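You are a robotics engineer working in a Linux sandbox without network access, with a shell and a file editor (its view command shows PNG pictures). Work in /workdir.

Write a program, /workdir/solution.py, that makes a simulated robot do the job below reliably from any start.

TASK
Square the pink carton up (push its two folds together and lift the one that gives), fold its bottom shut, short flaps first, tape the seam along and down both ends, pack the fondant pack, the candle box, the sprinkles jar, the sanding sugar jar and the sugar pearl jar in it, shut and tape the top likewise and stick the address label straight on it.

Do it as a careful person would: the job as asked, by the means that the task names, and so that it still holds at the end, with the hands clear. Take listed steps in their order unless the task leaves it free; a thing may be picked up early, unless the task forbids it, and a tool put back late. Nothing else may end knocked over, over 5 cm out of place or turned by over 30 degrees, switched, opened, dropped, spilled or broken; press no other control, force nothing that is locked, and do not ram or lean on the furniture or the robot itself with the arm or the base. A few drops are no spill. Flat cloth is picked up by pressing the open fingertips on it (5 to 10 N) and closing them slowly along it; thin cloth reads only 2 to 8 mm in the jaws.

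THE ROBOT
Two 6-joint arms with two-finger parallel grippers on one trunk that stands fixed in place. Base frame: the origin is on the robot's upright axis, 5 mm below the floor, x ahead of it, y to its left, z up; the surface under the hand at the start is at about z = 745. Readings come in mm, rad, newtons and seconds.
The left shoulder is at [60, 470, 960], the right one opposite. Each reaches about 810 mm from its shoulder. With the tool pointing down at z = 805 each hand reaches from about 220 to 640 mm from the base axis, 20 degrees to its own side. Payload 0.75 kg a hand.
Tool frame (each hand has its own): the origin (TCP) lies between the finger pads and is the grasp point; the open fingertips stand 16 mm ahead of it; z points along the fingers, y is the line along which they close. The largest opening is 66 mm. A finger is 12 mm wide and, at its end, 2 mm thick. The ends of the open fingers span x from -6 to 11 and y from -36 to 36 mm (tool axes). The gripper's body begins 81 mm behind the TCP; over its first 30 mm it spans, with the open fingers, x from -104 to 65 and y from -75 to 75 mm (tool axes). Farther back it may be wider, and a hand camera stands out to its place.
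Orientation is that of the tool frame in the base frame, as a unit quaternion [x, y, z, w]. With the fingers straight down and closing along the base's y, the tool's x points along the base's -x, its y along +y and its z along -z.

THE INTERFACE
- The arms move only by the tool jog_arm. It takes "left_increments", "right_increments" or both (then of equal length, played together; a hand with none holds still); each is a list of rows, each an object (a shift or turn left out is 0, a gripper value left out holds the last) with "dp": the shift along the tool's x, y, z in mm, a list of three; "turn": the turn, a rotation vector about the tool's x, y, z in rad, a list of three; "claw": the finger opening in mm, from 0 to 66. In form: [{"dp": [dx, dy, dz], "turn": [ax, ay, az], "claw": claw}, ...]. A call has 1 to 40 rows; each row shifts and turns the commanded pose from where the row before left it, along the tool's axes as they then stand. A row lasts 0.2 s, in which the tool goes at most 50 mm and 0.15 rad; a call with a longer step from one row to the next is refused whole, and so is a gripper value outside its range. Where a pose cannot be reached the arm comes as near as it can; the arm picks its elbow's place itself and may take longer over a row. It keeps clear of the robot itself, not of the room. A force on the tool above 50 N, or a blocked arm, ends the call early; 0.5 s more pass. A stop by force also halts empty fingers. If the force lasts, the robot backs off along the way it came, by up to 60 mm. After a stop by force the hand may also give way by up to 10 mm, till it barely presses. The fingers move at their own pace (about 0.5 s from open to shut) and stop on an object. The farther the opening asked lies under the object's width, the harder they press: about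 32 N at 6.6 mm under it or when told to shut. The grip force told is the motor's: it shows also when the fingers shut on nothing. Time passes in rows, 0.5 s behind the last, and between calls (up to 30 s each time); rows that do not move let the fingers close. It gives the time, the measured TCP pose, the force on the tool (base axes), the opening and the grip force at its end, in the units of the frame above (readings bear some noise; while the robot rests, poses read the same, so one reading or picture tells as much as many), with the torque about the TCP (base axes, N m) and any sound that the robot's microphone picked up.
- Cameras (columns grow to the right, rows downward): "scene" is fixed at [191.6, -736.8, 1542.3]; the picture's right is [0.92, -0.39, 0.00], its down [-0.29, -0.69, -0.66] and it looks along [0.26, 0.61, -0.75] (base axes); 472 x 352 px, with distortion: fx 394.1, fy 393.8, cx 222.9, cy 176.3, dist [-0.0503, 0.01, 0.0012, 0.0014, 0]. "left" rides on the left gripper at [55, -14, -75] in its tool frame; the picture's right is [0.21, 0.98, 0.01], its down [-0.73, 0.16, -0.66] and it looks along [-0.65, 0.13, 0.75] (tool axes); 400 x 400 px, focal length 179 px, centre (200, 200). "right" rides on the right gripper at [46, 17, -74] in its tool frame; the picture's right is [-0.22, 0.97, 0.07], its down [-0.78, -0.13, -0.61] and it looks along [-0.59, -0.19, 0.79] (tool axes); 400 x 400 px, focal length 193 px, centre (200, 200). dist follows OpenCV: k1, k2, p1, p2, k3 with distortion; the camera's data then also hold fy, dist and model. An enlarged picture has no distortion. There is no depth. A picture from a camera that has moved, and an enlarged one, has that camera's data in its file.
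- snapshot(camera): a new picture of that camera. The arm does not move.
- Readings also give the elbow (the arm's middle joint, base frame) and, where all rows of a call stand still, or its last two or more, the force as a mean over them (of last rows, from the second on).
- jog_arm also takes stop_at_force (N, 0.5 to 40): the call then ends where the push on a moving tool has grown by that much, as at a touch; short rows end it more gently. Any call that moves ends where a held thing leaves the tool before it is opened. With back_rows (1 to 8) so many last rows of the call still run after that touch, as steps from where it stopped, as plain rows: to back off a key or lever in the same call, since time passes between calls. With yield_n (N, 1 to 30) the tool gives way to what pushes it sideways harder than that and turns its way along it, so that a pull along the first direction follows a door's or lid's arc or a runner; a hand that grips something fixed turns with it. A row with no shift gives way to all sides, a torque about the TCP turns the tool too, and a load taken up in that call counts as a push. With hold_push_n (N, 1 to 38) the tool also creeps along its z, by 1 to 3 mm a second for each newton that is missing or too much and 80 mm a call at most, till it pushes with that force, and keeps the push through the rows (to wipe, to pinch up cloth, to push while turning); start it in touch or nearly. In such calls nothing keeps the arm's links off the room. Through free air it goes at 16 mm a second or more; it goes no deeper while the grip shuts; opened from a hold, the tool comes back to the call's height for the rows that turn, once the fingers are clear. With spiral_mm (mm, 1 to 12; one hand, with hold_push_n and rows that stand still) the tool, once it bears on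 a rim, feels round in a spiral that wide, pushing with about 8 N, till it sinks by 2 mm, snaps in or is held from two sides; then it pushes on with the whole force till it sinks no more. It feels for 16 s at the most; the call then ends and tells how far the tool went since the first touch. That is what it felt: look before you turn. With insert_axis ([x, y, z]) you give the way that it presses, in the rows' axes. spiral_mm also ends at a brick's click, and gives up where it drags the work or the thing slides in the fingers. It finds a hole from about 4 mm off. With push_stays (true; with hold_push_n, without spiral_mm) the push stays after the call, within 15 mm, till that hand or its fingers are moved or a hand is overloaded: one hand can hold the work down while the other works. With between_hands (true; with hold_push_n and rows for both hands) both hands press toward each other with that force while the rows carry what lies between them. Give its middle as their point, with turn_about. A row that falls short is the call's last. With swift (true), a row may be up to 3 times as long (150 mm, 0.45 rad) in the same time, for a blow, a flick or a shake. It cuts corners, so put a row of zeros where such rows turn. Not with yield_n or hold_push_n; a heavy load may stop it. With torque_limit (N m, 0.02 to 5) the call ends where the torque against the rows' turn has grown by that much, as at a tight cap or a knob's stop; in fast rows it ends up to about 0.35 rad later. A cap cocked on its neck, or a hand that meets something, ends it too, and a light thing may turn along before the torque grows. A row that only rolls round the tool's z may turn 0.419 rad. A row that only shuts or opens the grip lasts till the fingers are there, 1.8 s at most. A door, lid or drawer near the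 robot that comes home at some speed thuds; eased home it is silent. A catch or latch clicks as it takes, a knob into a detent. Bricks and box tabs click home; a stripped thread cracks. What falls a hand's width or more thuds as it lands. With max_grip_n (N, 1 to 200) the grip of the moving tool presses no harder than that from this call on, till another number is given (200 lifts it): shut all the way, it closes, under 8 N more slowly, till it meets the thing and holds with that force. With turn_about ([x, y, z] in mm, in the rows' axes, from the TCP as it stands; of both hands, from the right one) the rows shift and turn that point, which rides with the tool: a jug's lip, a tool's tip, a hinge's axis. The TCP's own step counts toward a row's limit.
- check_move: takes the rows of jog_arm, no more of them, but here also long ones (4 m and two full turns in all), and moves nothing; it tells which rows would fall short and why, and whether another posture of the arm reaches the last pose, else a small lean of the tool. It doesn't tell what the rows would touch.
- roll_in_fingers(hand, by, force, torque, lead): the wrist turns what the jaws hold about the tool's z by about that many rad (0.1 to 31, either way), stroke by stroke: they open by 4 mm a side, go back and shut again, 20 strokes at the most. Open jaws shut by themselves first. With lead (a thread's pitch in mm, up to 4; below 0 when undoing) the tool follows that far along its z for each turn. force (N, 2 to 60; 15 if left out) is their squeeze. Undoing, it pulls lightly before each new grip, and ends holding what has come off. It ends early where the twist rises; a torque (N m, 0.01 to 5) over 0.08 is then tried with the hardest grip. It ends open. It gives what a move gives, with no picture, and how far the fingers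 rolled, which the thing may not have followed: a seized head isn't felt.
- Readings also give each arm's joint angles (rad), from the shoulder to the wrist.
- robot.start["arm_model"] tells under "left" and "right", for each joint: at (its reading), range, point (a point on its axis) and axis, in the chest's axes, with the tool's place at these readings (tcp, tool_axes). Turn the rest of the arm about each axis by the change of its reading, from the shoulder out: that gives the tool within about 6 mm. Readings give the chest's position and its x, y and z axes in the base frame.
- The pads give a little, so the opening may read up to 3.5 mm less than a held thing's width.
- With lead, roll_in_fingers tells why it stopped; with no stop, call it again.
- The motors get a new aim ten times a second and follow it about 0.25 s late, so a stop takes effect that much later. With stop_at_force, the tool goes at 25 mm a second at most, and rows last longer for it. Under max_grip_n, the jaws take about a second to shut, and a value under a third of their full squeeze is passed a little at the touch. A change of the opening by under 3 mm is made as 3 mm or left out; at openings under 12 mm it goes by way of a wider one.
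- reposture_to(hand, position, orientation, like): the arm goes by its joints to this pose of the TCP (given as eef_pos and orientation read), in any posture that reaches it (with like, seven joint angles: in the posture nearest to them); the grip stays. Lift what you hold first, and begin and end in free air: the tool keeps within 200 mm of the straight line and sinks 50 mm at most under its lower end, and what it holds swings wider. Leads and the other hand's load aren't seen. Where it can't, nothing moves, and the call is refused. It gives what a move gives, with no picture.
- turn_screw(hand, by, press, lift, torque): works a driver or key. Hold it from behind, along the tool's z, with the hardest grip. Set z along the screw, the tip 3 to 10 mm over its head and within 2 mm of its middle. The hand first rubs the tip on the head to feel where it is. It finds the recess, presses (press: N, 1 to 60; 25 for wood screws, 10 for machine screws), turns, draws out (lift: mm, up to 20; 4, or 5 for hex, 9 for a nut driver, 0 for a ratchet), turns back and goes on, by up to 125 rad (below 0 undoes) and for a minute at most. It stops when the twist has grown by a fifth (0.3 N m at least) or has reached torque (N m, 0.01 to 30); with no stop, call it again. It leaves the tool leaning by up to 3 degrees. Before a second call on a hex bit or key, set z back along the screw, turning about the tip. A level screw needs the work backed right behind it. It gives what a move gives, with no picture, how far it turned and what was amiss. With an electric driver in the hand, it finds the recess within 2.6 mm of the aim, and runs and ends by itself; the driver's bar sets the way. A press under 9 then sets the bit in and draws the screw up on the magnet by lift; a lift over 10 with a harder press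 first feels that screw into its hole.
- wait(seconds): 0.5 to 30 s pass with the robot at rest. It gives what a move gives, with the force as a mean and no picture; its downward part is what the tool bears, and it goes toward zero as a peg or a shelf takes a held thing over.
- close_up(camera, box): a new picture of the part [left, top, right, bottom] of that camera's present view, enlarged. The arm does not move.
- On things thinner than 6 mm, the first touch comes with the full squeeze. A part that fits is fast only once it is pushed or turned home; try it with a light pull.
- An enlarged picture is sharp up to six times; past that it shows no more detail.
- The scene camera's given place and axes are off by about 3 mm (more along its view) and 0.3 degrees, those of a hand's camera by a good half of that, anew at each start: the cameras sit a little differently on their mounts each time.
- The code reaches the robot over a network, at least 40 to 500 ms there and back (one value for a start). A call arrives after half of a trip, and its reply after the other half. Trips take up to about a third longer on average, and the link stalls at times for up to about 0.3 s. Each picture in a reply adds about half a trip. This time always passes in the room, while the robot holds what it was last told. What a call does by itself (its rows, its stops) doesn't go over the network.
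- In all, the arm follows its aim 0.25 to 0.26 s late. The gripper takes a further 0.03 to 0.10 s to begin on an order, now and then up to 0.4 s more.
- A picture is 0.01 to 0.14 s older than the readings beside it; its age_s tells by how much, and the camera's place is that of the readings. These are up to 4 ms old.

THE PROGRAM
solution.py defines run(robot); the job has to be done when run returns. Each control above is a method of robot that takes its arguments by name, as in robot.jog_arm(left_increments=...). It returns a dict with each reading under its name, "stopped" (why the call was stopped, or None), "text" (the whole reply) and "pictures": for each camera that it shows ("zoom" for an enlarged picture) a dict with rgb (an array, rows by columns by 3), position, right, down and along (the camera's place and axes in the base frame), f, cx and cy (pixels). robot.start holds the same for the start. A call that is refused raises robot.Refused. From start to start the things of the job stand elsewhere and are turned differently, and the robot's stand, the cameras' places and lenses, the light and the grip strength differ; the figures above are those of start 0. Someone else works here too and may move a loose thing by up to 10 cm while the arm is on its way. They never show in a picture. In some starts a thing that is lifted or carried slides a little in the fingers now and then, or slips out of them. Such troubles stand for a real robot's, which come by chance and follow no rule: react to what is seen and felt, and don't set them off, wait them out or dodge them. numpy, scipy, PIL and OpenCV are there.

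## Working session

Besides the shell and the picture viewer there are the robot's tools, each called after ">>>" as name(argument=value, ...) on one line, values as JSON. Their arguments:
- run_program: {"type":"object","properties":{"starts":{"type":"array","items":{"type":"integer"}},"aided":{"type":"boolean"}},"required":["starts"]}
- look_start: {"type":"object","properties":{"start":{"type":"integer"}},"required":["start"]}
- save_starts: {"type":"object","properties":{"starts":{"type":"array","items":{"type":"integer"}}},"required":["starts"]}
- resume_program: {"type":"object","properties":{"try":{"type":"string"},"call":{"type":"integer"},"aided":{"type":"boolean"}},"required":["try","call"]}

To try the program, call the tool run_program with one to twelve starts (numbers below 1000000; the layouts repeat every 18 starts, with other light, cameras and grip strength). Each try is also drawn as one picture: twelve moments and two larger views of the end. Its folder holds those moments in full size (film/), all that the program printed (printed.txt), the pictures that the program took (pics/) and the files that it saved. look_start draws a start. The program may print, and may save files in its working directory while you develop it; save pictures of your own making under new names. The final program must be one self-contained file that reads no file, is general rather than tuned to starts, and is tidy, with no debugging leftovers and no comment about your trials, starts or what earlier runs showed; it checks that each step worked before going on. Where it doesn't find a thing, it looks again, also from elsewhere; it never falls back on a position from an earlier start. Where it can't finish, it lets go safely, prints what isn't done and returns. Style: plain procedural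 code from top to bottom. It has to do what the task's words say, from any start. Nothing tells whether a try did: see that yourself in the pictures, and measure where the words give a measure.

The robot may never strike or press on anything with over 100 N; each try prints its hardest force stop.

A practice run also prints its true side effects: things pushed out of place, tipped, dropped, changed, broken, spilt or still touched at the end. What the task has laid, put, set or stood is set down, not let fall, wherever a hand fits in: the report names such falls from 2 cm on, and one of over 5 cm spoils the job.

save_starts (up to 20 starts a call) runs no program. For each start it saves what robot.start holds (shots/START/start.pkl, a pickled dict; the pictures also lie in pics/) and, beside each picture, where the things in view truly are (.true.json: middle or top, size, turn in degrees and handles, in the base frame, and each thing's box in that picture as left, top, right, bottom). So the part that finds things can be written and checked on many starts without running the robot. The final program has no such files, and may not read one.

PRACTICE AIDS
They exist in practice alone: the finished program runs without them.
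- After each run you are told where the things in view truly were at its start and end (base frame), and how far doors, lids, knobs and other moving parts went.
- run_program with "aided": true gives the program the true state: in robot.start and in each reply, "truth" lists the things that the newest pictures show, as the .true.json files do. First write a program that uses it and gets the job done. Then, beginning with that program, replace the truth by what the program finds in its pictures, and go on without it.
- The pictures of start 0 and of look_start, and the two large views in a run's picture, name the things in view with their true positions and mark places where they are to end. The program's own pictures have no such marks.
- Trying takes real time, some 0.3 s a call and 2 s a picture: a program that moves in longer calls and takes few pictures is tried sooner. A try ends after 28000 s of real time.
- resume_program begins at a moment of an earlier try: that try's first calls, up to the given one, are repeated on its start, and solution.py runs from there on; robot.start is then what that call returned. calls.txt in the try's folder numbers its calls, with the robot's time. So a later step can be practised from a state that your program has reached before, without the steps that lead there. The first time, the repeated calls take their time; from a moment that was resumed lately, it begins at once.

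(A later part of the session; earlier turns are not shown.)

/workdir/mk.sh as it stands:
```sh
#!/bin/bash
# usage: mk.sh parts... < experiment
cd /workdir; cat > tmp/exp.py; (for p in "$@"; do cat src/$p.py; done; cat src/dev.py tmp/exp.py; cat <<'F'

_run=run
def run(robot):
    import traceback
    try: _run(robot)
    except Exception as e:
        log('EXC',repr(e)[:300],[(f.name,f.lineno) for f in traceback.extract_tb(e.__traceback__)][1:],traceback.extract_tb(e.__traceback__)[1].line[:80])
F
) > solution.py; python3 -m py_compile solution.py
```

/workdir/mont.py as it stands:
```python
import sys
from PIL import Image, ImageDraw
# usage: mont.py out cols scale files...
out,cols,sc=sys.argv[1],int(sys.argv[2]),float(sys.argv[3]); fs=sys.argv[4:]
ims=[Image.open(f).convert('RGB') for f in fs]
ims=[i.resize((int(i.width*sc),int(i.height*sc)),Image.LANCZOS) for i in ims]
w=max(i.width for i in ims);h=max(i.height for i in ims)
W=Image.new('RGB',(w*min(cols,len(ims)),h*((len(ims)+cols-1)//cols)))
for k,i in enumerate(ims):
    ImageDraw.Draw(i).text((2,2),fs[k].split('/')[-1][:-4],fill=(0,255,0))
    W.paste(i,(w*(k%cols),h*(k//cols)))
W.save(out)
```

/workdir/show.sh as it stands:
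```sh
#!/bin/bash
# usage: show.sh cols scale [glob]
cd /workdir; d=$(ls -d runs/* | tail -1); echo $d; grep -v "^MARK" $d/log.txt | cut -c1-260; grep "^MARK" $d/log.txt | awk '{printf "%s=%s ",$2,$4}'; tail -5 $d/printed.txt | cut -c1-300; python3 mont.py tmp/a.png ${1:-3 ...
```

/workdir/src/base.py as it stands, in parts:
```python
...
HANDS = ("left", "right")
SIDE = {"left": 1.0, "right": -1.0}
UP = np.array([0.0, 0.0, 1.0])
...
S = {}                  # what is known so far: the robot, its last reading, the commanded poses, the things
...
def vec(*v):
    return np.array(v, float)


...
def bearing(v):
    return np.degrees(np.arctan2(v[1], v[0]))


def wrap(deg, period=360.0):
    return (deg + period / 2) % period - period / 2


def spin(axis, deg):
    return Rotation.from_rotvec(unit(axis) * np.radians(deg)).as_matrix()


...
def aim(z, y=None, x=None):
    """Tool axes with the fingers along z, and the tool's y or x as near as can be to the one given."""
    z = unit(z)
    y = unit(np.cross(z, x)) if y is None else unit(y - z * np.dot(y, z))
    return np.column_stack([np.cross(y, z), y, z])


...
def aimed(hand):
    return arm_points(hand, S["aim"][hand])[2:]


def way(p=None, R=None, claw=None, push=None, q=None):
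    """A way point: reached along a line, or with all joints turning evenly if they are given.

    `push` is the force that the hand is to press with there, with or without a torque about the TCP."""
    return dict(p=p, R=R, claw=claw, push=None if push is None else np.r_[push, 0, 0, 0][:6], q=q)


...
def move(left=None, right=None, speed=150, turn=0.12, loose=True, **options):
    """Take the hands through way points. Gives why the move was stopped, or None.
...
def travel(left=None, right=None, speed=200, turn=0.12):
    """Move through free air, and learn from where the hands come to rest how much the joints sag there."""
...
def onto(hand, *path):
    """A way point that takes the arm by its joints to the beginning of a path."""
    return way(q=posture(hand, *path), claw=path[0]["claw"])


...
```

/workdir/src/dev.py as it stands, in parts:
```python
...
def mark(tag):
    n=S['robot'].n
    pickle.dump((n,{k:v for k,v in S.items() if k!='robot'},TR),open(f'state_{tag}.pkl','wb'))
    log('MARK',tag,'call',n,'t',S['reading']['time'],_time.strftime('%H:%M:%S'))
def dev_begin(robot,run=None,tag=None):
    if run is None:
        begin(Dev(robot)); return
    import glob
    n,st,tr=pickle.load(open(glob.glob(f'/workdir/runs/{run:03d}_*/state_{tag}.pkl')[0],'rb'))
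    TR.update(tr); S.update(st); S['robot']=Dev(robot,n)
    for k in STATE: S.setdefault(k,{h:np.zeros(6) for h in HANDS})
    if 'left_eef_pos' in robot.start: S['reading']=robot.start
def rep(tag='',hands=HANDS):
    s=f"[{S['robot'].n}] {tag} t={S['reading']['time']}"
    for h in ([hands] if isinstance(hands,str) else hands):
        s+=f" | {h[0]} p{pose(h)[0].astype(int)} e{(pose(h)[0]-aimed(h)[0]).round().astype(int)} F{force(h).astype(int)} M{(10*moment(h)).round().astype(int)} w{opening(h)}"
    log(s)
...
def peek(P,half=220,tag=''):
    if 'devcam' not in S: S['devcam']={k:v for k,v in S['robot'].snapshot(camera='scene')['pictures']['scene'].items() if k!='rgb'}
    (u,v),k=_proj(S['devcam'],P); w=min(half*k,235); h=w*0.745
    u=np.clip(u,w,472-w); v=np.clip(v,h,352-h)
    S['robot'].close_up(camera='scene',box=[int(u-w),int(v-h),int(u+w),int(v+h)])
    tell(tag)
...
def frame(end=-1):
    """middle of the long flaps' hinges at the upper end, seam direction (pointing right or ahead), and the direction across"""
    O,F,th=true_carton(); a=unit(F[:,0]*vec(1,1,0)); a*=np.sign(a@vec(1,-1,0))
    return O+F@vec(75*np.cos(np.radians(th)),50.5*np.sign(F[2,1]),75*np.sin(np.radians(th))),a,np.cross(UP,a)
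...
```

View /workdir/tmp/a.png

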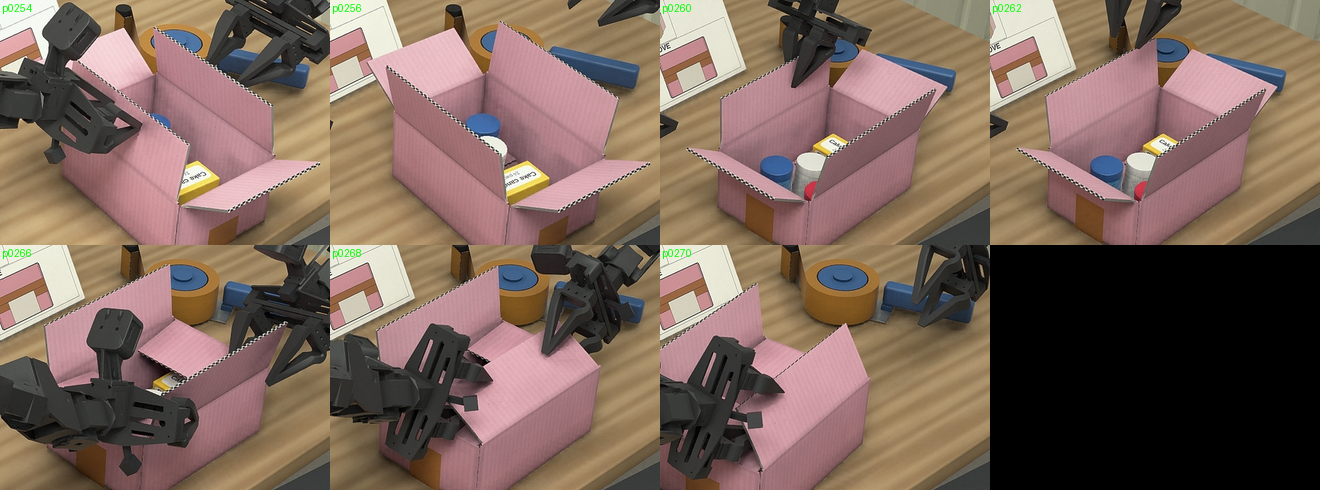

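```bash
cd /workdir; cp tmp/exp.py tmp/topfork.py; for n in 036 037 039 041 043 044; do echo "#### $n"; sed -n '/^def run(robot)/,/^_run=run/p' runs/${n}_start6/solution.py | grep -v '^_run\|^$'; done
```

```text
#### 036
def run(robot):
    dev_begin(robot,35,'locked'); T=S['T']
    C,a,m=frame()
    travel(left=way(aimed('left')[0]+vec(0,60,120)),right=way(aimed('right')[0]+vec(0,-150,80)))
    R=aim(.6*a-UP,x=-a); p=C+76.5*m-20*a+50*UP; C1=vec(400,-20,C[2]); turn=wrap(-15-bearing(a))
    swing=[way(C+(C1-C)*t+spin(UP,turn*t)@(p-C)+z*UP,spin(UP,turn*t)@R) for t,z in ((0,5),(.25,5),(.5,5),(.75,5),(1,5),(1,0))]
    travel(left=onto('left',way(p+60*UP,R,50),*swing)); move(left=[way(p,R),way(claw=0)]); rep()
    move(left=swing,speed=80); rep(); peek(C,200); mark('turned')
    C,a,m=frame()
    if abs(bearing(a))>60: C,a,m=C1,heading(-15),heading(75)
    def long(h,t,f=0):
        e=-SIDE[h]*m; R=aim(e-UP,x=-UP); s,c=np.sin(np.radians(t)),np.cos(np.radians(t))
        return way(C+(55*s-3*c-76.5)*e+(55*c+5*s)*UP-16*R[:,2],R,0,push=f*(c*e-s*UP))
    w=[long('right',t,f) for t,f in ((10,0),(30,0),(50,7),(70,8),(90,18))]; travel(right=[onto('right',dict(w[0],p=w[0]['p']+40*UP-40*m),*w),w[0]])
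    move(right=w,speed=60); rep(); peek(C,200); mark('A')
    p,R=aimed('left'); move(left=[way(claw=30),way(p+70*UP)],speed=80)
    w=[long('left',t,f) for t,f in ((-20,0),(0,0),(25,6),(50,7),(70,8),(90,14))]; travel(left=[onto('left',dict(w[0],p=w[0]['p']+60*UP+20*m),*w),w[0]])
    move(left=w,speed=60); rep(); peek(C,200); mark('B')
    move(**{h:[long(h,60),way(long(h,60)['p']+80*UP+60*SIDE[h]*m)] for h in HANDS}); peek(C,200); mark('tent'); log(S['aim'])
def run(robot):
    import traceback
    try: _run(robot)
    except Exception as e:
        log('EXC',repr(e)[:300],[(f.name,f.lineno) for f in traceback.extract_tb(e.__traceback__)][1:],traceback.extract_tb(e.__traceback__)[1].line[:80])
#### 037
def run(robot):
    dev_begin(robot,36,'tent'); T=S['T']; robot=S['robot']
    C,a,m=frame()
    R=aim(.6*a-UP,x=-UP); p=C-30*a+1.5*UP-16*R[:,2]
    travel(left=onto('left',way(p+80*UP,R,62),way(p,R))); move(left=way(p+2*UP,push=-24*UP),speed=60); rep(); peek(C,200); mark('hold')
    g=dict(centre=[593,-430,767],yaw=30); u=heading(g['yaw']); v=np.cross(UP,u)
    H=vec(*g['centre'])-92.9*u-16.6*v; H[2]=T+29; log(g)
    R=aim(-UP,x=-u)@spin(vec(0,1,0),-25); p=H+45*u-6*UP
    travel(right=onto('right',way(p+120*UP,R,45),way(p,R))); travel(right=way(p+50*UP)); robot.snapshot(camera='right')
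    move(right=[way(p),way(claw=0),way(claw=0)],speed=80); rep(); peek(H+100*u,200); robot.snapshot(camera='right'); mark('grip')
    move(right=way(p+150*UP),speed=80); rep(); peek(H+100*u+150*UP,200); robot.snapshot(camera='right'); log(TR['blue tape gun']); mark('gun')
def run(robot):
    import traceback
    try: _run(robot)
    except Exception as e:
        log('EXC',repr(e)[:300],[(f.name,f.lineno) for f in traceback.extract_tb(e.__traceback__)][1:],traceback.extract_tb(e.__traceback__)[1].line[:80])
#### 039
def run(robot):
    dev_begin(robot,37,'hold'); T=S['T']; robot=S['robot']
    C,a,m=S['fr']=frame()
    u=heading(30); v=np.cross(UP,u); H=vec(520,-491,T+29)
    R=aim(-UP,x=-u)@spin(vec(0,1,0),15); p=H+45*u-6*UP
    foot=H+232*u-40*v-29*UP
    up=[way(p*vec(1,1,0)+vec(-100*t,0,T+(Q@(p-foot))[2]),Q@R) for t in (.25,.5,.75,1) for Q in [spin(UP,-50*t)@spin(v,20*t)@spin(u,70*t)]]
    travel(right=onto('right',way(p+120*UP,R,45),way(p,R),*up))
    move(right=[way(p),way(claw=0),way(claw=0)],speed=80); rep('','right'); peek(H+100*u,200); mark('grip')
    P0,G0=vec(-187,-33.5,-6)@spin(vec(0,1,0),15),spin(vec(0,1,0),-15)@np.diag([-1.,1,-1]); S['gun']=P0,G0; log(P0)
    rp=lambda:'blue tape gun' in TR and gunrep(C,a,m)
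    rp(); move(right=up+[way(up[-1]['p']+200*UP)],speed=100)
    def gun(s,z,lean,f=(0,0)):
        G=spin(m,-lean)@np.column_stack([-UP,a,-m]); R=G@G0.T; F=f[0]*a+f[1]*UP
        return way(C+s*a+z*UP-R@P0,R,push=np.r_[F,np.cross(R@P0/1000,F)])
    w=[gun(150,-55,-15),gun(125,-55,-15,(-2,0)),gun(125,-30,-15,(-2,0)),gun(125,0,-15,(-2,0)),gun(122,10,-12,(-2,-3)),gun(113,14,-10,(0,-6)),gun(80,14,-10,(0,-8)),gun(60,14,-10,(0,-12))]
    travel(right=onto('right',dict(w[0],p=w[0]['p']-130*m+30*UP),*w)); travel(right=w[0]); rep('','right'); peek(C+120*a+100*UP,250); rp(); mark('pre')
    move(right=w[1:],speed=40); rep('','right'); mark('top')
    p,R=aimed('left'); move(left=[way(p+40*UP-20*a),way(p+60*UP-40*a+90*m)])
    R=aim(-m-UP,x=-UP); p=C+60*m+1.5*UP-16*R[:,2]
    travel(left=onto('left',way(p+50*UP+30*m,R,62),way(p,R))); peek(C,200); rp(); move(left=way(p+2*UP,push=-15*UP),speed=60); rep(); mark('anchor')
    for ww in ([gun(-100,14,-5,(0,-8))],[gun(-113,14,50,(0,-3)),gun(-122,10,55,(2,-2)),gun(-125,0,58,(3,0))],[gun(-125,-55,58,(4,0))],[gun(-125,-55,48,(4,0))],[gun(-127,-55,40,(4,0))],[gun(-130,-55,30,(4,0))]):
        move(right=ww,speed=50); rep('','right'); peek(C-90*a,160); rp(); mark(f'c{robot.n}')
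    move(right=gun(-160,-30,40)); peek(C-90*a,160); mark('cut')
def run(robot):
    import traceback
    try: _run(robot)
    except Exception as e:
        log('EXC',repr(e)[:300],[(f.name,f.lineno) for f in traceback.extract_tb(e.__traceback__)][1:],traceback.extract_tb(e.__traceback__)[1].line[:80])
#### 041
def run(robot):
    dev_begin(robot,39,'pre'); T=S['T']; robot=S['robot']
    C,a,m=S['fr']; P0,G0=S['gun']; P0=vec(-172,-34,-52); S['gun']=P0,G0
    rp=lambda:'blue tape gun' in TR and gunrep(C,a,m)
    def gun(s,z,lean,f=(0,0)):
        G=spin(m,-lean)@np.column_stack([-UP,a,-m]); R=G@G0.T; F=f[0]*a+f[1]*UP
        return way(C+s*a+z*UP-R@P0,R,push=np.r_[F,np.cross(R@P0/1000,F)])
    move(right=[gun(125,-55,-15,(-2,0)),gun(125,0,-15,(-2,2)),gun(120,24,-8,(-1,2)),gun(90,22,0,(-1,0))],speed=40); rep('','right'); peek(C+120*a+100*UP,250); rp()
    move(right=[gun(85,14,0,(-1,-6)),gun(70,14,0,(-1,-8))],speed=40); rep('','right'); mark('top')
    p,R=aimed('left'); move(left=[way(p+40*UP-20*a),way(p+60*UP-40*a+90*m)])
    R=aim(-m-UP,x=-UP); p=C+60*m+1.5*UP-16*R[:,2]
    travel(left=onto('left',way(p+50*UP+30*m,R,62),way(p,R))); peek(C,200); rp(); move(left=way(p+2*UP,push=-15*UP),speed=60); rep(); mark('anchor')
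    if pose('right')[0][2]-aimed('right')[0][2]<-20: return
    for ww in ([gun(-95,14,10,(-1,-8))],[gun(-105,14,50,(0,-3))],[gun(-122,12,55,(0,-2)),gun(-127,0,58,(0,-1)),gun(-125,-10,58,(3,0))],[gun(-125,-55,58,(4,-2))],[gun(-125,-55,48,(4,-2))],[gun(-127,-55,40,(4,-2))],[gun(-130,-55,30,(4,-2))]):
        move(right=ww,speed=50); rep('','right'); peek(C-90*a,160); rp(); mark(f'c{robot.n}')
    move(right=gun(-180,-30,40)); peek(C-90*a,160); mark('cut')
def run(robot):
    import traceback
    try: _run(robot)
    except Exception as e:
        log('EXC',repr(e)[:300],[(f.name,f.lineno) for f in traceback.extract_tb(e.__traceback__)][1:],traceback.extract_tb(e.__traceback__)[1].line[:80])
#### 043
def run(robot):
    dev_begin(robot,41,'c133'); T=S['T']; robot=S['robot']
    C,a,m=S['fr']; P0,G0=S['gun']
    rp=lambda:'blue tape gun' in TR and gunrep(C,a,m)
    def gun(s,z,lean,f=(0,0)):
        G=spin(m,-lean)@np.column_stack([-UP,a,-m]); R=G@G0.T; F=f[0]*a+f[1]*UP
        return way(C+s*a+z*UP-R@P0,R,push=np.r_[F,np.cross(R@P0/1000,F)])
    for ww in ([gun(-112,15,20,(-1,-2)),gun(-140,14,35,(-1,0))],[gun(-150,0,55,(-1,0)),gun(-140,-30,64,(0,-1))],[gun(-125,-36,64,(2,-1))],[gun(-125,-60,64,(3,-2))],[gun(-125,-60,54,(3,-2))],[gun(-126,-60,46,(3,-2))],[gun(-127,-60,38,(3,-2))],[gun(-130,-60,28,(3,-2))]):
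        move(right=ww,speed=50); rep('','right'); peek(C-90*a,160); rp(); mark(f'c{robot.n}')
    move(right=[gun(-180,-30,30),gun(-200,40,0)]); p,R=aimed('right'); move(right=way(p-150*m+50*a)); peek(C-90*a,160); mark('cut')
    p,R=aimed('left'); move(left=[way(p+60*UP)])
    R=aim(-m-.5*UP+.0*a,x=a); travel(left=onto('left',way(C+130*a+120*m+50*UP,R,62))); robot.snapshot(camera='left')
def run(robot):
    import traceback
    try: _run(robot)
    except Exception as e:
        log('EXC',repr(e)[:300],[(f.name,f.lineno) for f in traceback.extract_tb(e.__traceback__)][1:],traceback.extract_tb(e.__traceback__)[1].line[:80])
#### 044
def run(robot):
    dev_begin(robot,43,'cut'); T=S['T']; robot=S['robot']
    p,R=aimed('left'); move(left=[way(p+60*UP+60*S['fr'][2])])
    u=heading(30); v=np.cross(UP,u); H=vec(520,-491,T+29)
    R=aim(-UP,x=-u)@spin(vec(0,1,0),15); p=H+45*u-6*UP
    foot=H+232*u-40*v-29*UP
    up=[way(p*vec(1,1,0)+vec(-100*t,0,T+(Q@(p-foot))[2]+12*t),Q@R) for t in (1,.75,.5,.25,0) for Q in [spin(UP,-50*t)@spin(v,20*t)@spin(u,70*t)]]
    travel(right=onto('right',dict(up[0],p=up[0]['p']+200*UP),*up)); move(right=up,speed=100); rep(); peek(H+100*u,200)
    move(right=[way(claw=45),way(p+120*UP)],speed=100); peek(H+50*u,250); peek(S['fr'][0],200); mark('returned')
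    C,a,m=frame(); K=C-55*UP
    def hold(h,t,pitch,z,gap=0,f=0,sg=1):
        Q=spin(m,sg*t); e=-SIDE[h]*m; R=Q@aim(e*np.cos(np.radians(pitch))-UP*np.sin(np.radians(pitch)),x=UP)
        return way(vec(K[0],K[1],z)-(78+gap)*e-TIP*R[:,2],R,66,push=f*e)
    for sg in (1,-1):
        w={h:[hold(h,0,12,K[2],40),hold(h,0,12,K[2]),hold(h,0,12,K[2],0,14),hold(h,0,5,T+200,0,14)]+[hold(h,t,0,T+200,0,14,sg) for t in range(30,181,30)]+[hold(h,180,-25,T+75,0,14,sg),hold(h,180,-25,T+56,0,14,sg)] for h in HANDS}
        try:
            st={h:onto(h,*w[h]) for h in HANDS}; log(sg,{h:st[h]['q'] for h in HANDS}); break
        except Failed as e: log(sg,e)
    travel(**{h:onto(h,hold(h,0,12,K[2]+80,90),*w[h]) for h in HANDS}); travel(**{h:w[h][0] for h in HANDS})
    for i,j in ((1,3),(3,4),(4,7),(7,10),(10,12)):
        log(move(**{h:w[h][i:j] for h in HANDS},speed=80,turn=.1)); rep(); peek(K+40*UP,240); mark(f'c{robot.n}')
    move(**{h:[hold(h,180,-25,T+58,0,0,sg),hold(h,180,-25,T+80,60,0,sg)] for h in HANDS}); peek(K,200); mark('upright')
def run(robot):
    import traceback
    try: _run(robot)
    except Exception as e:
        log('EXC',repr(e)[:300],[(f.name,f.lineno) for f in traceback.extract_tb(e.__traceback__)][1:],traceback.extract_tb(e.__traceback__)[1].line[:80])
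```

```bash
cd /workdir; ./mk.sh base <<'E'
def run(robot):
    dev_begin(robot,53,'short'); T=S['T']; robot=S['robot']
    def turn(o,by):
        C,a,m=frame(); o=m*np.sign(m@o); e=np.cross(UP,o)
        R=aim(.6*e-UP,x=-e); p=C+76.5*o-20*e+48*UP; C1=vec(400,-180,C[2])
        swing=[way(C+(C1-C)*t+spin(UP,by*t)@(p-C)+2*UP,spin(UP,by*t)@R) for t in np.linspace(0,1,6)]
        travel(right=onto('right',way(p+60*UP,R,50),*swing)); move(right=[way(p,R),way(claw=0),way()]); rep('','right')
        move(right=swing,speed=80,turn=.08); rep('','right'); peek(C,220)
    C,a,m=frame(); C=C-3*UP
    def tip(h,r,z,roll,claw,f=0,d=30):
        e=SIDE[h]*a; R=aim(e*np.cos(np.radians(27))-np.sin(np.radians(27))*UP,x=-UP); s=np.sign(R[:,1]@m); R=spin(R[:,2],-SIDE[h]*roll)@R
        return way(C+(r-110)*e-d*m+z*UP-R@vec(0,s*(claw/2+1),16),R,claw,push=-f*UP)
    lock={h:[tip(h,*k) for k in ((47,-4,50,66,10),(47,-6,75,58,11),(47,-7,90,48,12),(47,-7,90,38,12),(47,-6,80,66,9),(47,-4,30,66,6),(45,14,30,66,0),(-30,40,30,66,0))] for h in HANDS}
    move(**{h:lock[h][:4] for h in HANDS},speed=40); rep(); peek(C,200); mark('in')
    move(**{h:lock[h][4:6] for h in HANDS},speed=60); rep(); peek(C,200)
    move(**{h:lock[h][6:7] for h in HANDS},speed=60); rep(); peek(C,200)
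    move(**{h:lock[h][7:] for h in HANDS},speed=60); rep(); peek(C,200); mark('locked')
    travel(left=way(aimed('left')[0]+vec(0,100,60)),right=way(aimed('right')[0]+vec(0,-30,130)))
    turn(m,wrap(-10-bearing(a)+90,180)+90); mark('turned')
E
python3 dry.py 53 266
```

```text
dry ok
```

```bash
cd /workdir; sed 's/+90,180)+90/+90,180)-90/' tmp/exp.py > tmp/e2.py; ./mk.sh base < tmp/e2.py; python3 dry.py 53 266
```

```text
dry ok
```

>>> resume_program(try="053_start6", call=266, aided=true)

```text
start 6: the program ran to its end; ended at 560 s after 13 calls; force stops 0; side effects: order carton front top is still touched; picture: runs/054_start6/film.png
truly, at the start (base frame, mm): pink carton middle [432.0, -75.0, 740.0], turned -91.0 degrees; fondant pack middle [306.0, 216.0, 754.0], turned 5.0 degrees; pink carton inside top [387.0, -74.0, 817.0], turned -91.0 degrees; candle box middle [445.0, 245.0, 751.0], turned 86.0 degrees; sprinkles jar middle [333.0, 128.0, 772.0], turned -109.0 degrees; sanding sugar jar middle [458.0, 92.0, 772.0], turned 113.0 degrees; sugar pearl jar middle [368.0, 320.0, 772.0], turned 46.0 degrees; address label middle [582.0, 206.0, 813.0], turned -80.0 degrees; pink carton left bottom flap middle [348.0, -38.0, 747.0], turned to 0.0 degrees (shut 90.0, open 0.0); pink carton front bottom flap middle [343.0, -73.0, 740.0], turned to 0.0 degrees (shut 90.0, open 0.0); pink carton back bottom flap middle [339.0, -223.0, 749.0], turned to 0.0 degrees (shut 90.0, open 0.0); pink carton left wall middle [433.0, -40.0, 747.0], turned to 2.0 degrees (shut 90.0, open 0.0); pink carton back wall middle [428.0, -225.0, 749.0], turned to 178.0 degrees (shut 90.0, open 0.0); pink carton left top flap middle [518.0, -42.0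, 747.0], turned to 0.0 degrees (shut 90.0, open 0.0); pink carton front top flap middle [521.0, -78.0, 740.0], turned to 0.0 degrees (shut 90.0, open 0.0); label feeder middle [608.0, 210.0, 776.0], turned -80.0 degrees
truly, at the end (base frame, mm): pink carton middle [389.0, -249.0, 801.0], turned 172.0 degrees; sprinkles jar middle [458.0, -129.0, 780.0], turned 151.0 degrees; sanding sugar jar middle [448.0, -206.0, 786.0], turned 14.0 degrees; sugar pearl jar middle [412.0, -174.0, 782.0], turned -148.0 degrees; address label middle [582.0, 206.0, 813.0], turned -80.0 degrees; pink carton front top flap middle [389.0, -248.0, 889.0], turned to -6.7 degrees (shut 90.0, open 0.0); pink carton right top flap middle [324.0, -158.0, 844.0], turned to 87.5 degrees (shut 90.0, open 0.0); pink carton left top flap middle [477.0, -181.0, 865.0], turned to 53.3 degrees (shut 90.0, open 0.0); pink carton back top flap middle [404.0, -96.0, 879.0], turned to 7.6 degrees (shut 90.0, open 0.0); pink carton front bottom flap middle [394.0, -215.0, 748.0], turned to 90.0 degrees (shut 90.0, open 0.0); pink carton right wall middle [286.0, -157.0, 796.0], turned to 87.4 degrees (shut 90.0, open 0.0); pink carton right bottom flap middle [323.0, -164.0, 749.0], turned to 89.7 degrees (shut 90.0, open 0.0); pink carton left wall middle [507.0, -189.0, 796.0], turned to 87.4 degrees (shut 90.0, open 0.0); pink carton back wall middle [404.0, -97.0, 791.0], turned to 92.6 degrees (shut 90.0, open 0.0); pink carton left bottom flap middle [469.0, -188.0, 749.0], turned to 89.7 degrees (shut 90.0, open 0.0); pink carton back bottom flap middle [398.0, -138.0, 743.0], turned to 90.0 degrees (shut 90.0, open 0.0)
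truly, parts that move: pink carton left bottom flap turns from 90 (shut) to 0 (open) degrees: 0 at the start, 0 to 89.8 on the way, 89.7 at the end; pink carton front bottom flap turns from 90 (shut) to 0 (open) degrees: 0 at the start, 0 to 90.1 on the way, 90 at the end; pink carton back bottom flap turns from 90 (shut) to 0 (open) degrees: 0 at the start, 0 to 90.1 on the way, 90 at the end; pink carton left wall turns from 90 (shut) to 0 (open) degrees: 2 at the start, 2 to 87.4 on the way, 87.4 at the end; pink carton back wall turns from 90 (shut) to 0 (open) degrees: 178 at the start, 92.6 to 178 on the way, 92.6 at the end; pink carton left top flap turns from 90 (shut) to 0 (open) degrees: 0 at the start, -57.2 to 100.8 on the way, 53.3 at the end; pink carton front top flap turns from 90 (shut) to 0 (open) degrees: 0 at the start, -52.5 to 11 on the way, -6.7 at the end; pink carton back top flap turns from 90 (shut) to 0 (open) degrees: -49.4 at the start, -49.4 to 60.7 on the way, 7.6 at the end
```

```bash
cd /workdir; ./show.sh 3 0.8
```

```text
runs/054_start6
[267]  t=540.8 | l p[ 368 -102  857] e[ 4 -1  1] F[ 0 -6 14] M[-4 -1  1] w39.1 | r p[ 380 -237  856] e[-2  0  0] F[-6  1 10] M[-4 -2  0] w37.0
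[268]  TRUE lbf=90 rbf=90 btf=61 ltf=93 rtf=95 bw=93 lw=87 rw=87 carton:[ 476 -144  791] y-81 t90 inside:[ 400 -156  746] y-81 tNone
[269]  t=543.9 | l p[ 331 -106  857] e[-3 -2  1] F[ 1 -6  4] M[ 1 -1  1] w65.2 | r p[ 349 -240  861] e[-4  2  5] F[2 3 0] M[ 0  0 -1] w65.8
[270]  TRUE lbf=90 rbf=90 btf=12 ltf=97 rtf=95 bw=93 lw=87 rw=87 carton:[ 485 -145  791] y-82 t90 inside:[ 409 -155  746] y-82 tNone
[271]  t=545.2 | l p[ 332 -102  871] e[-2  0 -3] F[ 5 -9 -3] M[ 0  0 -1] w65.8 | r p[ 349 -244  880] e[-4  0  6] F[ 6  2 -6] M[-1 -2 -1] w65.9
[272]  TRUE bbf=90 lbf=90 btf=10 ltf=82 rtf=88 bw=93 lw=87 rw=87 carton:[ 484 -142  791] y-82 t90 inside:[ 408 -152  746] y-82 tNone
[273]  t=547.6 | l p[326 -28 894] e[ 2  0 -6] F[ 6 -8 -4] M[2 0 1] w65.9 | r p[ 364 -318  906] e[1 0 6] F[ 0  2 -6] M[-1 -2 -1] w65.9
[274]  TRUE lbf=90 rbf=90 btf=8 ltf=54 rtf=88 bw=93 lw=87 rw=87 carton:[ 484 -142  791] y-82 t90 inside:[ 408 -152  746] y-82 tNone
[277]  t=554.2 | r p[ 483 -166  885] e[-2 -2 -4] F[-6 -2  2] M[1 0 0] w2.5
[278]  t=560.1 | r p[ 365 -243  898] e[-1  8  7] F[-3 -5  0] M[ 1 -2  2] w2.5
[279]  TRUE fbf=90 rbf=90 btf=8 ftf=-7 ltf=53 rtf=88 lw=87 rw=87 carton:[ 389 -249  801] y172 t94 inside:[ 399 -176  751] y172 tNone
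in=268 locked=274 turned=279 
```

View /workdir/tmp/a.png

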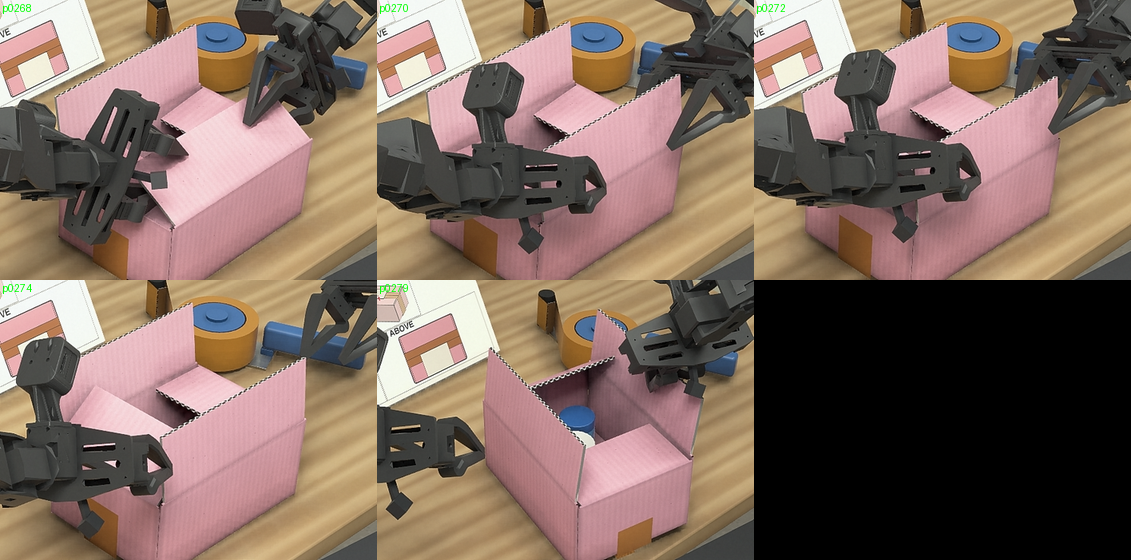

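```bash
cd /workdir; ./mk.sh base <<'E'
def run(robot):
    dev_begin(robot,53,'erect'); T=S['T']; robot=S['robot']
    C,a,m=frame()
    def long(h,t,f=0,r=50):
        e=-SIDE[h]*m; R=aim(e-.8*UP,x=-UP); s,c=np.sin(np.radians(t)),np.cos(np.radians(t))
        return way(C+(r*s-3*c-76.5)*e+(r*c+5*s)*UP-16*R[:,2],R,0,push=f*(c*e-s*UP))
    travel(**{h:[onto(h,dict(long(h,-40),p=long(h,-40)['p']+60*UP)),long(h,-40)] for h in HANDS})
    for t,wait in ((30,0),(60,0),(60,15),(90,0),(90,15)):
        move(**{h:[long(h,k,3) for k in range(0,t+1,30)] for h in HANDS},speed=80)
        if wait: robot.wait(seconds=wait)
        peek(C,200,f'held {t} {wait}')
        move(**{h:[long(h,k) for k in range(t-30,-31,-30)] for h in HANDS},speed=80); peek(C,200,'free')
    robot.wait(seconds=30); peek(C,200,'later')
E
python3 dry.py 53 256
```

```text
dry ok
```

>>> resume_program(try="053_start6", call=256, aided=true)

```text
start 6: the program ran to its end; ended at 599 s after 25 calls; force stops 0; side effects: none; picture: runs/055_start6/film.png
truly, at the start (base frame, mm): pink carton middle [432.0, -75.0, 740.0], turned -91.0 degrees; fondant pack middle [306.0, 216.0, 754.0], turned 5.0 degrees; pink carton inside top [387.0, -74.0, 817.0], turned -91.0 degrees; candle box middle [445.0, 245.0, 751.0], turned 86.0 degrees; sprinkles jar middle [333.0, 128.0, 772.0], turned -109.0 degrees; sanding sugar jar middle [458.0, 92.0, 772.0], turned 113.0 degrees; sugar pearl jar middle [368.0, 320.0, 772.0], turned 46.0 degrees; address label middle [582.0, 206.0, 813.0], turned -80.0 degrees; pink carton left bottom flap middle [348.0, -38.0, 747.0], turned to 0.0 degrees (shut 90.0, open 0.0); pink carton front bottom flap middle [343.0, -73.0, 740.0], turned to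 0.0 degrees (shut 90.0, open 0.0); pink carton back bottom flap middle [339.0, -223.0, 749.0], turned to 0.0 degrees (shut 90.0, open 0.0); pink carton left wall middle [433.0, -40.0, 747.0], turned to 2.0 degrees (shut 90.0, open 0.0); pink carton back wall middle [428.0, -225.0, 749.0], turned to 178.0 degrees (shut 90.0, open 0.0); pink carton left top flap middle [518.0, -42.0, 747.0], turned to 0.0 degrees (shut 90.0, open 0.0); pink carton front top flap middle [521.0, -78.0, 740.0], turned to 0.0 degrees (shut 90.0, open 0.0); label feeder middle [608.0, 210.0, 776.0], turned -80.0 degrees
truly, at the end (base frame, mm): pink carton middle [417.0, -266.0, 791.0], turned 178.0 degrees; candle box middle [372.0, -179.0, 789.0], turned 87.0 degrees; sanding sugar jar middle [472.0, -218.0, 779.0], turned 21.0 degrees; address label middle [582.0, 206.0, 813.0], turned -80.0 degrees; pink carton front top flap middle [418.0, -240.0, 869.0], turned to 43.2 degrees (shut 90.0, open 0.0); pink carton back top flap middle [415.0, -139.0, 869.0], turned to 43.2 degrees (shut 90.0, open 0.0); pink carton back wall middle [415.0, -112.0, 791.0], turned to 92.6 degrees (shut 90.0, open 0.0); pink carton back bottom flap middle [414.0, -151.0, 740.0], turned to 90.0 degrees (shut 90.0, open 0.0); pink carton front bottom flap middle [418.0, -228.0, 740.0], turned to 90.0 degrees (shut 90.0, open 0.0); pink carton right top flap middle [271.0, -187.0, 856.0], turned to -61.3 degrees (shut 90.0, open 0.0); pink carton right wall middle [305.0, -186.0, 791.0], turned to 87.4 degrees (shut 90.0, open 0.0); pink carton left top flap middle [560.0, -192.0, 858.0], turned to -57.2 degrees (shut 90.0, open 0.0); pink carton left wall middle [528.0, -192.0, 791.0], turned to 87.4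 degrees (shut 90.0, open 0.0); blue tape gun middle [597.0, -419.0, 767.0], turned 31.0 degrees; label feeder middle [608.0, 210.0, 776.0], turned -80.0 degrees; leaflet middle [783.0, -65.0, 871.0], turned -82.0 degrees
truly, parts that move: pink carton left bottom flap turns from 90 (shut) to 0 (open) degrees: 0 at the start, 0 to 89.8 on the way, 89.8 at the end; pink carton front bottom flap turns from 90 (shut) to 0 (open) degrees: 0 at the start, 0 to 90.1 on the way, 90 at the end; pink carton back bottom flap turns from 90 (shut) to 0 (open) degrees: 0 at the start, 0 to 90.1 on the way, 90 at the end; pink carton left wall turns from 90 (shut) to 0 (open) degrees: 2 at the start, 2 to 87.4 on the way, 87.4 at the end; pink carton back wall turns from 90 (shut) to 0 (open) degrees: 178 at the start, 92.6 to 178 on the way, 92.6 at the end; pink carton left top flap turns from 90 (shut) to 0 (open) degrees: 0 at the start, -57.2 to 0 on the way, -57.2 at the end; pink carton front top flap turns from 90 (shut) to 0 (open) degrees: 0 at the start, -52.5 to 85.3 on the way, 43.2 at the end; pink carton back top flap turns from 90 (shut) to 0 (open) degrees: -49.4 at the start, -49.4 to 85.8 on the way, 43.2 at the end
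```

```bash
cd /workdir; ./show.sh 4 0.6
```

```text
runs/055_start6
[259] held 30 0 TRUE bbf=90 fbf=90 btf=26 ftf=27 ltf=-57 rtf=-61 bw=93 lw=87 rw=87 carton:[ 408 -264  791] y180 t90
[261] free TRUE bbf=90 fbf=90 btf=6 ftf=6 ltf=-57 rtf=-61 bw=93 lw=87 carton:[ 408 -264  791] y180 t90 inside:[ 408 -188  746] y180 tNone
[263] held 60 0 TRUE bbf=90 fbf=90 btf=54 ftf=54 ltf=-57 rtf=-61 bw=93 lw=87 rw=87 carton:[ 409 -266  791] y180 t90
[265] free TRUE bbf=90 fbf=90 btf=8 ftf=8 ltf=-57 rtf=-61 bw=93 lw=87 rw=87 carton:[ 409 -266  791] y180 t90
[268] held 60 15 TRUE bbf=90 fbf=90 btf=57 ftf=54 ltf=-57 rtf=-61 bw=93 lw=87 rw=87 carton:[ 412 -266  791] y180 t90
[270] free TRUE bbf=90 fbf=90 btf=14 ftf=12 ltf=-57 rtf=-61 bw=93 lw=87 rw=87 carton:[ 412 -265  791] y180 t90
[272] held 90 0 TRUE bbf=90 fbf=90 rbf=90 btf=84 ftf=84 rtf=-61 bw=93 lw=87 rw=87 carton:[ 413 -264  791] y179 t90
[274] free TRUE bbf=90 fbf=90 btf=34 ftf=32 ltf=-57 rtf=-61 bw=93 lw=87 rw=87 carton:[ 414 -263  791] y179 t90
[277] held 90 15 TRUE bbf=90 fbf=90 rbf=90 btf=86 ftf=85 rtf=-61 bw=93 lw=87 rw=87 carton:[ 417 -267  791] y178 t90
[279] free TRUE bbf=90 fbf=90 btf=43 ftf=43 ltf=-57 rtf=-61 bw=93 lw=87 rw=87 carton:[ 417 -266  791] y178 t90
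[281] later TRUE bbf=90 fbf=90 btf=43 ftf=43 ltf=-57 rtf=-61 bw=93 lw=87 rw=87 carton:[ 417 -266  791] y178 t90
```

```bash
cd /workdir; ./mk.sh base <<'E'
def run(robot):
    dev_begin(robot,53,'short'); T=S['T']; robot=S['robot']
    C,a,m=frame(); C=C-3*UP
    def tip(h,r,z,roll,claw,f=0,d=30):
        e=SIDE[h]*a; R=aim(e*np.cos(np.radians(27))-np.sin(np.radians(27))*UP,x=-UP); s=np.sign(R[:,1]@m); R=spin(R[:,2],-SIDE[h]*roll)@R
        return way(C+(r-110)*e-d*m+z*UP-R@vec(0,s*(claw/2+1),16),R,claw,push=-f*UP)
    arc=lambda h,t,f,r=48:tip(h,r*np.sin(np.radians(t))-3*np.cos(np.radians(t)),r*np.cos(np.radians(t))+3*np.sin(np.radians(t)),20,66,f,42)
    for wait in (0,0,0,1,2,4):
        move(**{h:[arc(h,75,4),arc(h,97,9)] for h in HANDS},speed=80)
        for i in range(wait): robot.wait(seconds=30)
        move(**{h:[arc(h,75,0),arc(h,40,0)] for h in HANDS},speed=80); peek(C,200,f'free {wait}'); mark('x')
E
python3 dry.py 53 266
```

```text
dry ok
```

>>> resume_program(try="053_start6", call=266, aided=true)

```text
start 6: the program ran to its end; ended at 772 s after 25 calls; force stops 0; side effects: none; picture: runs/056_start6/film.png
truly, at the start (base frame, mm): pink carton middle [432.0, -75.0, 740.0], turned -91.0 degrees; fondant pack middle [306.0, 216.0, 754.0], turned 5.0 degrees; pink carton inside top [387.0, -74.0, 817.0], turned -91.0 degrees; candle box middle [445.0, 245.0, 751.0], turned 86.0 degrees; sprinkles jar middle [333.0, 128.0, 772.0], turned -109.0 degrees; sanding sugar jar middle [458.0, 92.0, 772.0], turned 113.0 degrees; sugar pearl jar middle [368.0, 320.0, 772.0], turned 46.0 degrees; address label middle [582.0, 206.0, 813.0], turned -80.0 degrees; pink carton left bottom flap middle [348.0, -38.0, 747.0],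 turned to 0.0 degrees (shut 90.0, open 0.0); pink carton front bottom flap middle [343.0, -73.0, 740.0], turned to 0.0 degrees (shut 90.0, open 0.0); pink carton back bottom flap middle [339.0, -223.0, 749.0], turned to 0.0 degrees (shut 90.0, open 0.0); pink carton left wall middle [433.0, -40.0, 747.0], turned to 2.0 degrees (shut 90.0, open 0.0); pink carton back wall middle [428.0, -225.0, 749.0], turned to 178.0 degrees (shut 90.0, open 0.0); pink carton left top flap middle [518.0, -42.0, 747.0], turned to 0.0 degrees (shut 90.0, open 0.0); pink carton front top flap middle [521.0, -78.0, 740.0], turned to 0.0 degrees (shut 90.0, open 0.0); label feeder middle [608.0, 210.0, 776.0], turned -80.0 degrees
truly, at the end (base frame, mm): pink carton middle [470.0, -137.0, 791.0], turned -84.0 degrees; fondant pack middle [365.0, -191.0, 761.0], turned -1.0 degrees; candle box middle [389.0, -195.0, 789.0], turned -175.0 degrees; sprinkles jar middle [336.0, -100.0, 779.0], turned -105.0 degrees; address label middle [582.0, 206.0, 813.0], turned -80.0 degrees; pink carton left top flap middle [387.0, -68.0, 859.0], turned to 55.4 degrees (shut 90.0, open 0.0); pink carton back top flap middle [310.0, -161.0, 879.0], turned to -12.6 degrees (shut 90.0, open 0.0); pink carton right top flap middle [402.0, -230.0, 861.0], turned to 52.3 degrees (shut 90.0, open 0.0); pink carton left wall middle [382.0, -37.0, 791.0], turned to 87.4 degrees (shut 90.0, open 0.0); pink carton back wall middle [318.0, -160.0, 791.0], turned to 92.6 degrees (shut 90.0, open 0.0); pink carton right wall middle [406.0, -260.0, 791.0], turned to 87.4 degrees (shut 90.0, open 0.0); pink carton left bottom flap middle [388.0, -75.0, 744.0], turned to 89.7 degrees (shut 90.0, open 0.0); pink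 carton front top flap middle [476.0, -136.0, 879.0], turned to -9.2 degrees (shut 90.0, open 0.0); pink carton back bottom flap middle [356.0, -156.0, 740.0], turned to 90.0 degrees (shut 90.0, open 0.0); blue tape gun middle [597.0, -419.0, 767.0], turned 31.0 degrees; label feeder middle [608.0, 210.0, 776.0], turned -80.0 degrees
truly, parts that move: pink carton left bottom flap turns from 90 (shut) to 0 (open) degrees: 0 at the start, 0 to 89.7 on the way, 89.7 at the end; pink carton front bottom flap turns from 90 (shut) to 0 (open) degrees: 0 at the start, 0 to 0 on the way, 0 at the end; pink carton back bottom flap turns from 90 (shut) to 0 (open) degrees: 0 at the start, 0 to 90 on the way, 90 at the end; pink carton left wall turns from 90 (shut) to 0 (open) degrees: 2 at the start, 2 to 87.4 on the way, 87.4 at the end; pink carton back wall turns from 90 (shut) to 0 (open) degrees: 178 at the start, 92.6 to 178 on the way, 92.6 at the end; pink carton left top flap turns from 90 (shut) to 0 (open) degrees: 0 at the start, 0 to 100.7 on the way, 55.4 at the end; pink carton front top flap turns from 90 (shut) to 0 (open) degrees: 0 at the start, -9.2 to 0 on the way, -9.2 at the end; pink carton back top flap turns from 90 (shut) to 0 (open) degrees: -12.8 at the start, -12.8 to -12.6 on the way, -12.6 at the end
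```

```bash
cd /workdir; cat runs/056*/log.txt | cut -c1-150
```

```text
[269] free 0 TRUE bbf=90 rbf=90 btf=-13 ftf=-9 ltf=52 rtf=44 bw=93 lw=87 rw=87 carton:[ 474 -140  791] y-83 t90 pe gun:[ 597 -419  767] y31 t0
MARK x call 269 t 540.0 12:54:31
[272] free 0 TRUE bbf=90 rbf=90 btf=-13 ftf=-9 ltf=53 rtf=46 bw=93 lw=87 rw=87 carton:[ 472 -139  791] y-83 t90 pe gun:[ 597 -419  767] y31 t0
MARK x call 272 t 543.3 12:54:36
[275] free 0 TRUE bbf=90 rbf=90 btf=-13 ftf=-9 ltf=53 rtf=47 bw=93 lw=87 rw=87 carton:[ 471 -139  791] y-83 t90 pe gun:[ 597 -419  767] y31 t0
MARK x call 275 t 546.9 12:54:41
[279] free 1 TRUE bbf=90 rbf=90 btf=-13 ftf=-9 ltf=55 rtf=52 bw=93 lw=87 rw=87 carton:[ 470 -138  791] y-83 t90 pe gun:[ 597 -419  767] y31 t0
MARK x call 279 t 580.8 12:55:20
[284] free 2 TRUE bbf=90 rbf=90 btf=-13 ftf=-9 ltf=55 rtf=52 bw=93 lw=87 rw=87 carton:[ 471 -138  791] y-84 t90 pe gun:[ 597 -419  767] y31 t0
MARK x call 284 t 645.5 12:56:39
[291] free 4 TRUE bbf=90 rbf=90 btf=-13 ftf=-9 ltf=55 rtf=52 bw=93 lw=87 rw=87 carton:[ 470 -137  791] y-84 t90 pe gun:[ 597 -419  767] y31 t0
MARK x call 291 t 771.6 12:59:05
```

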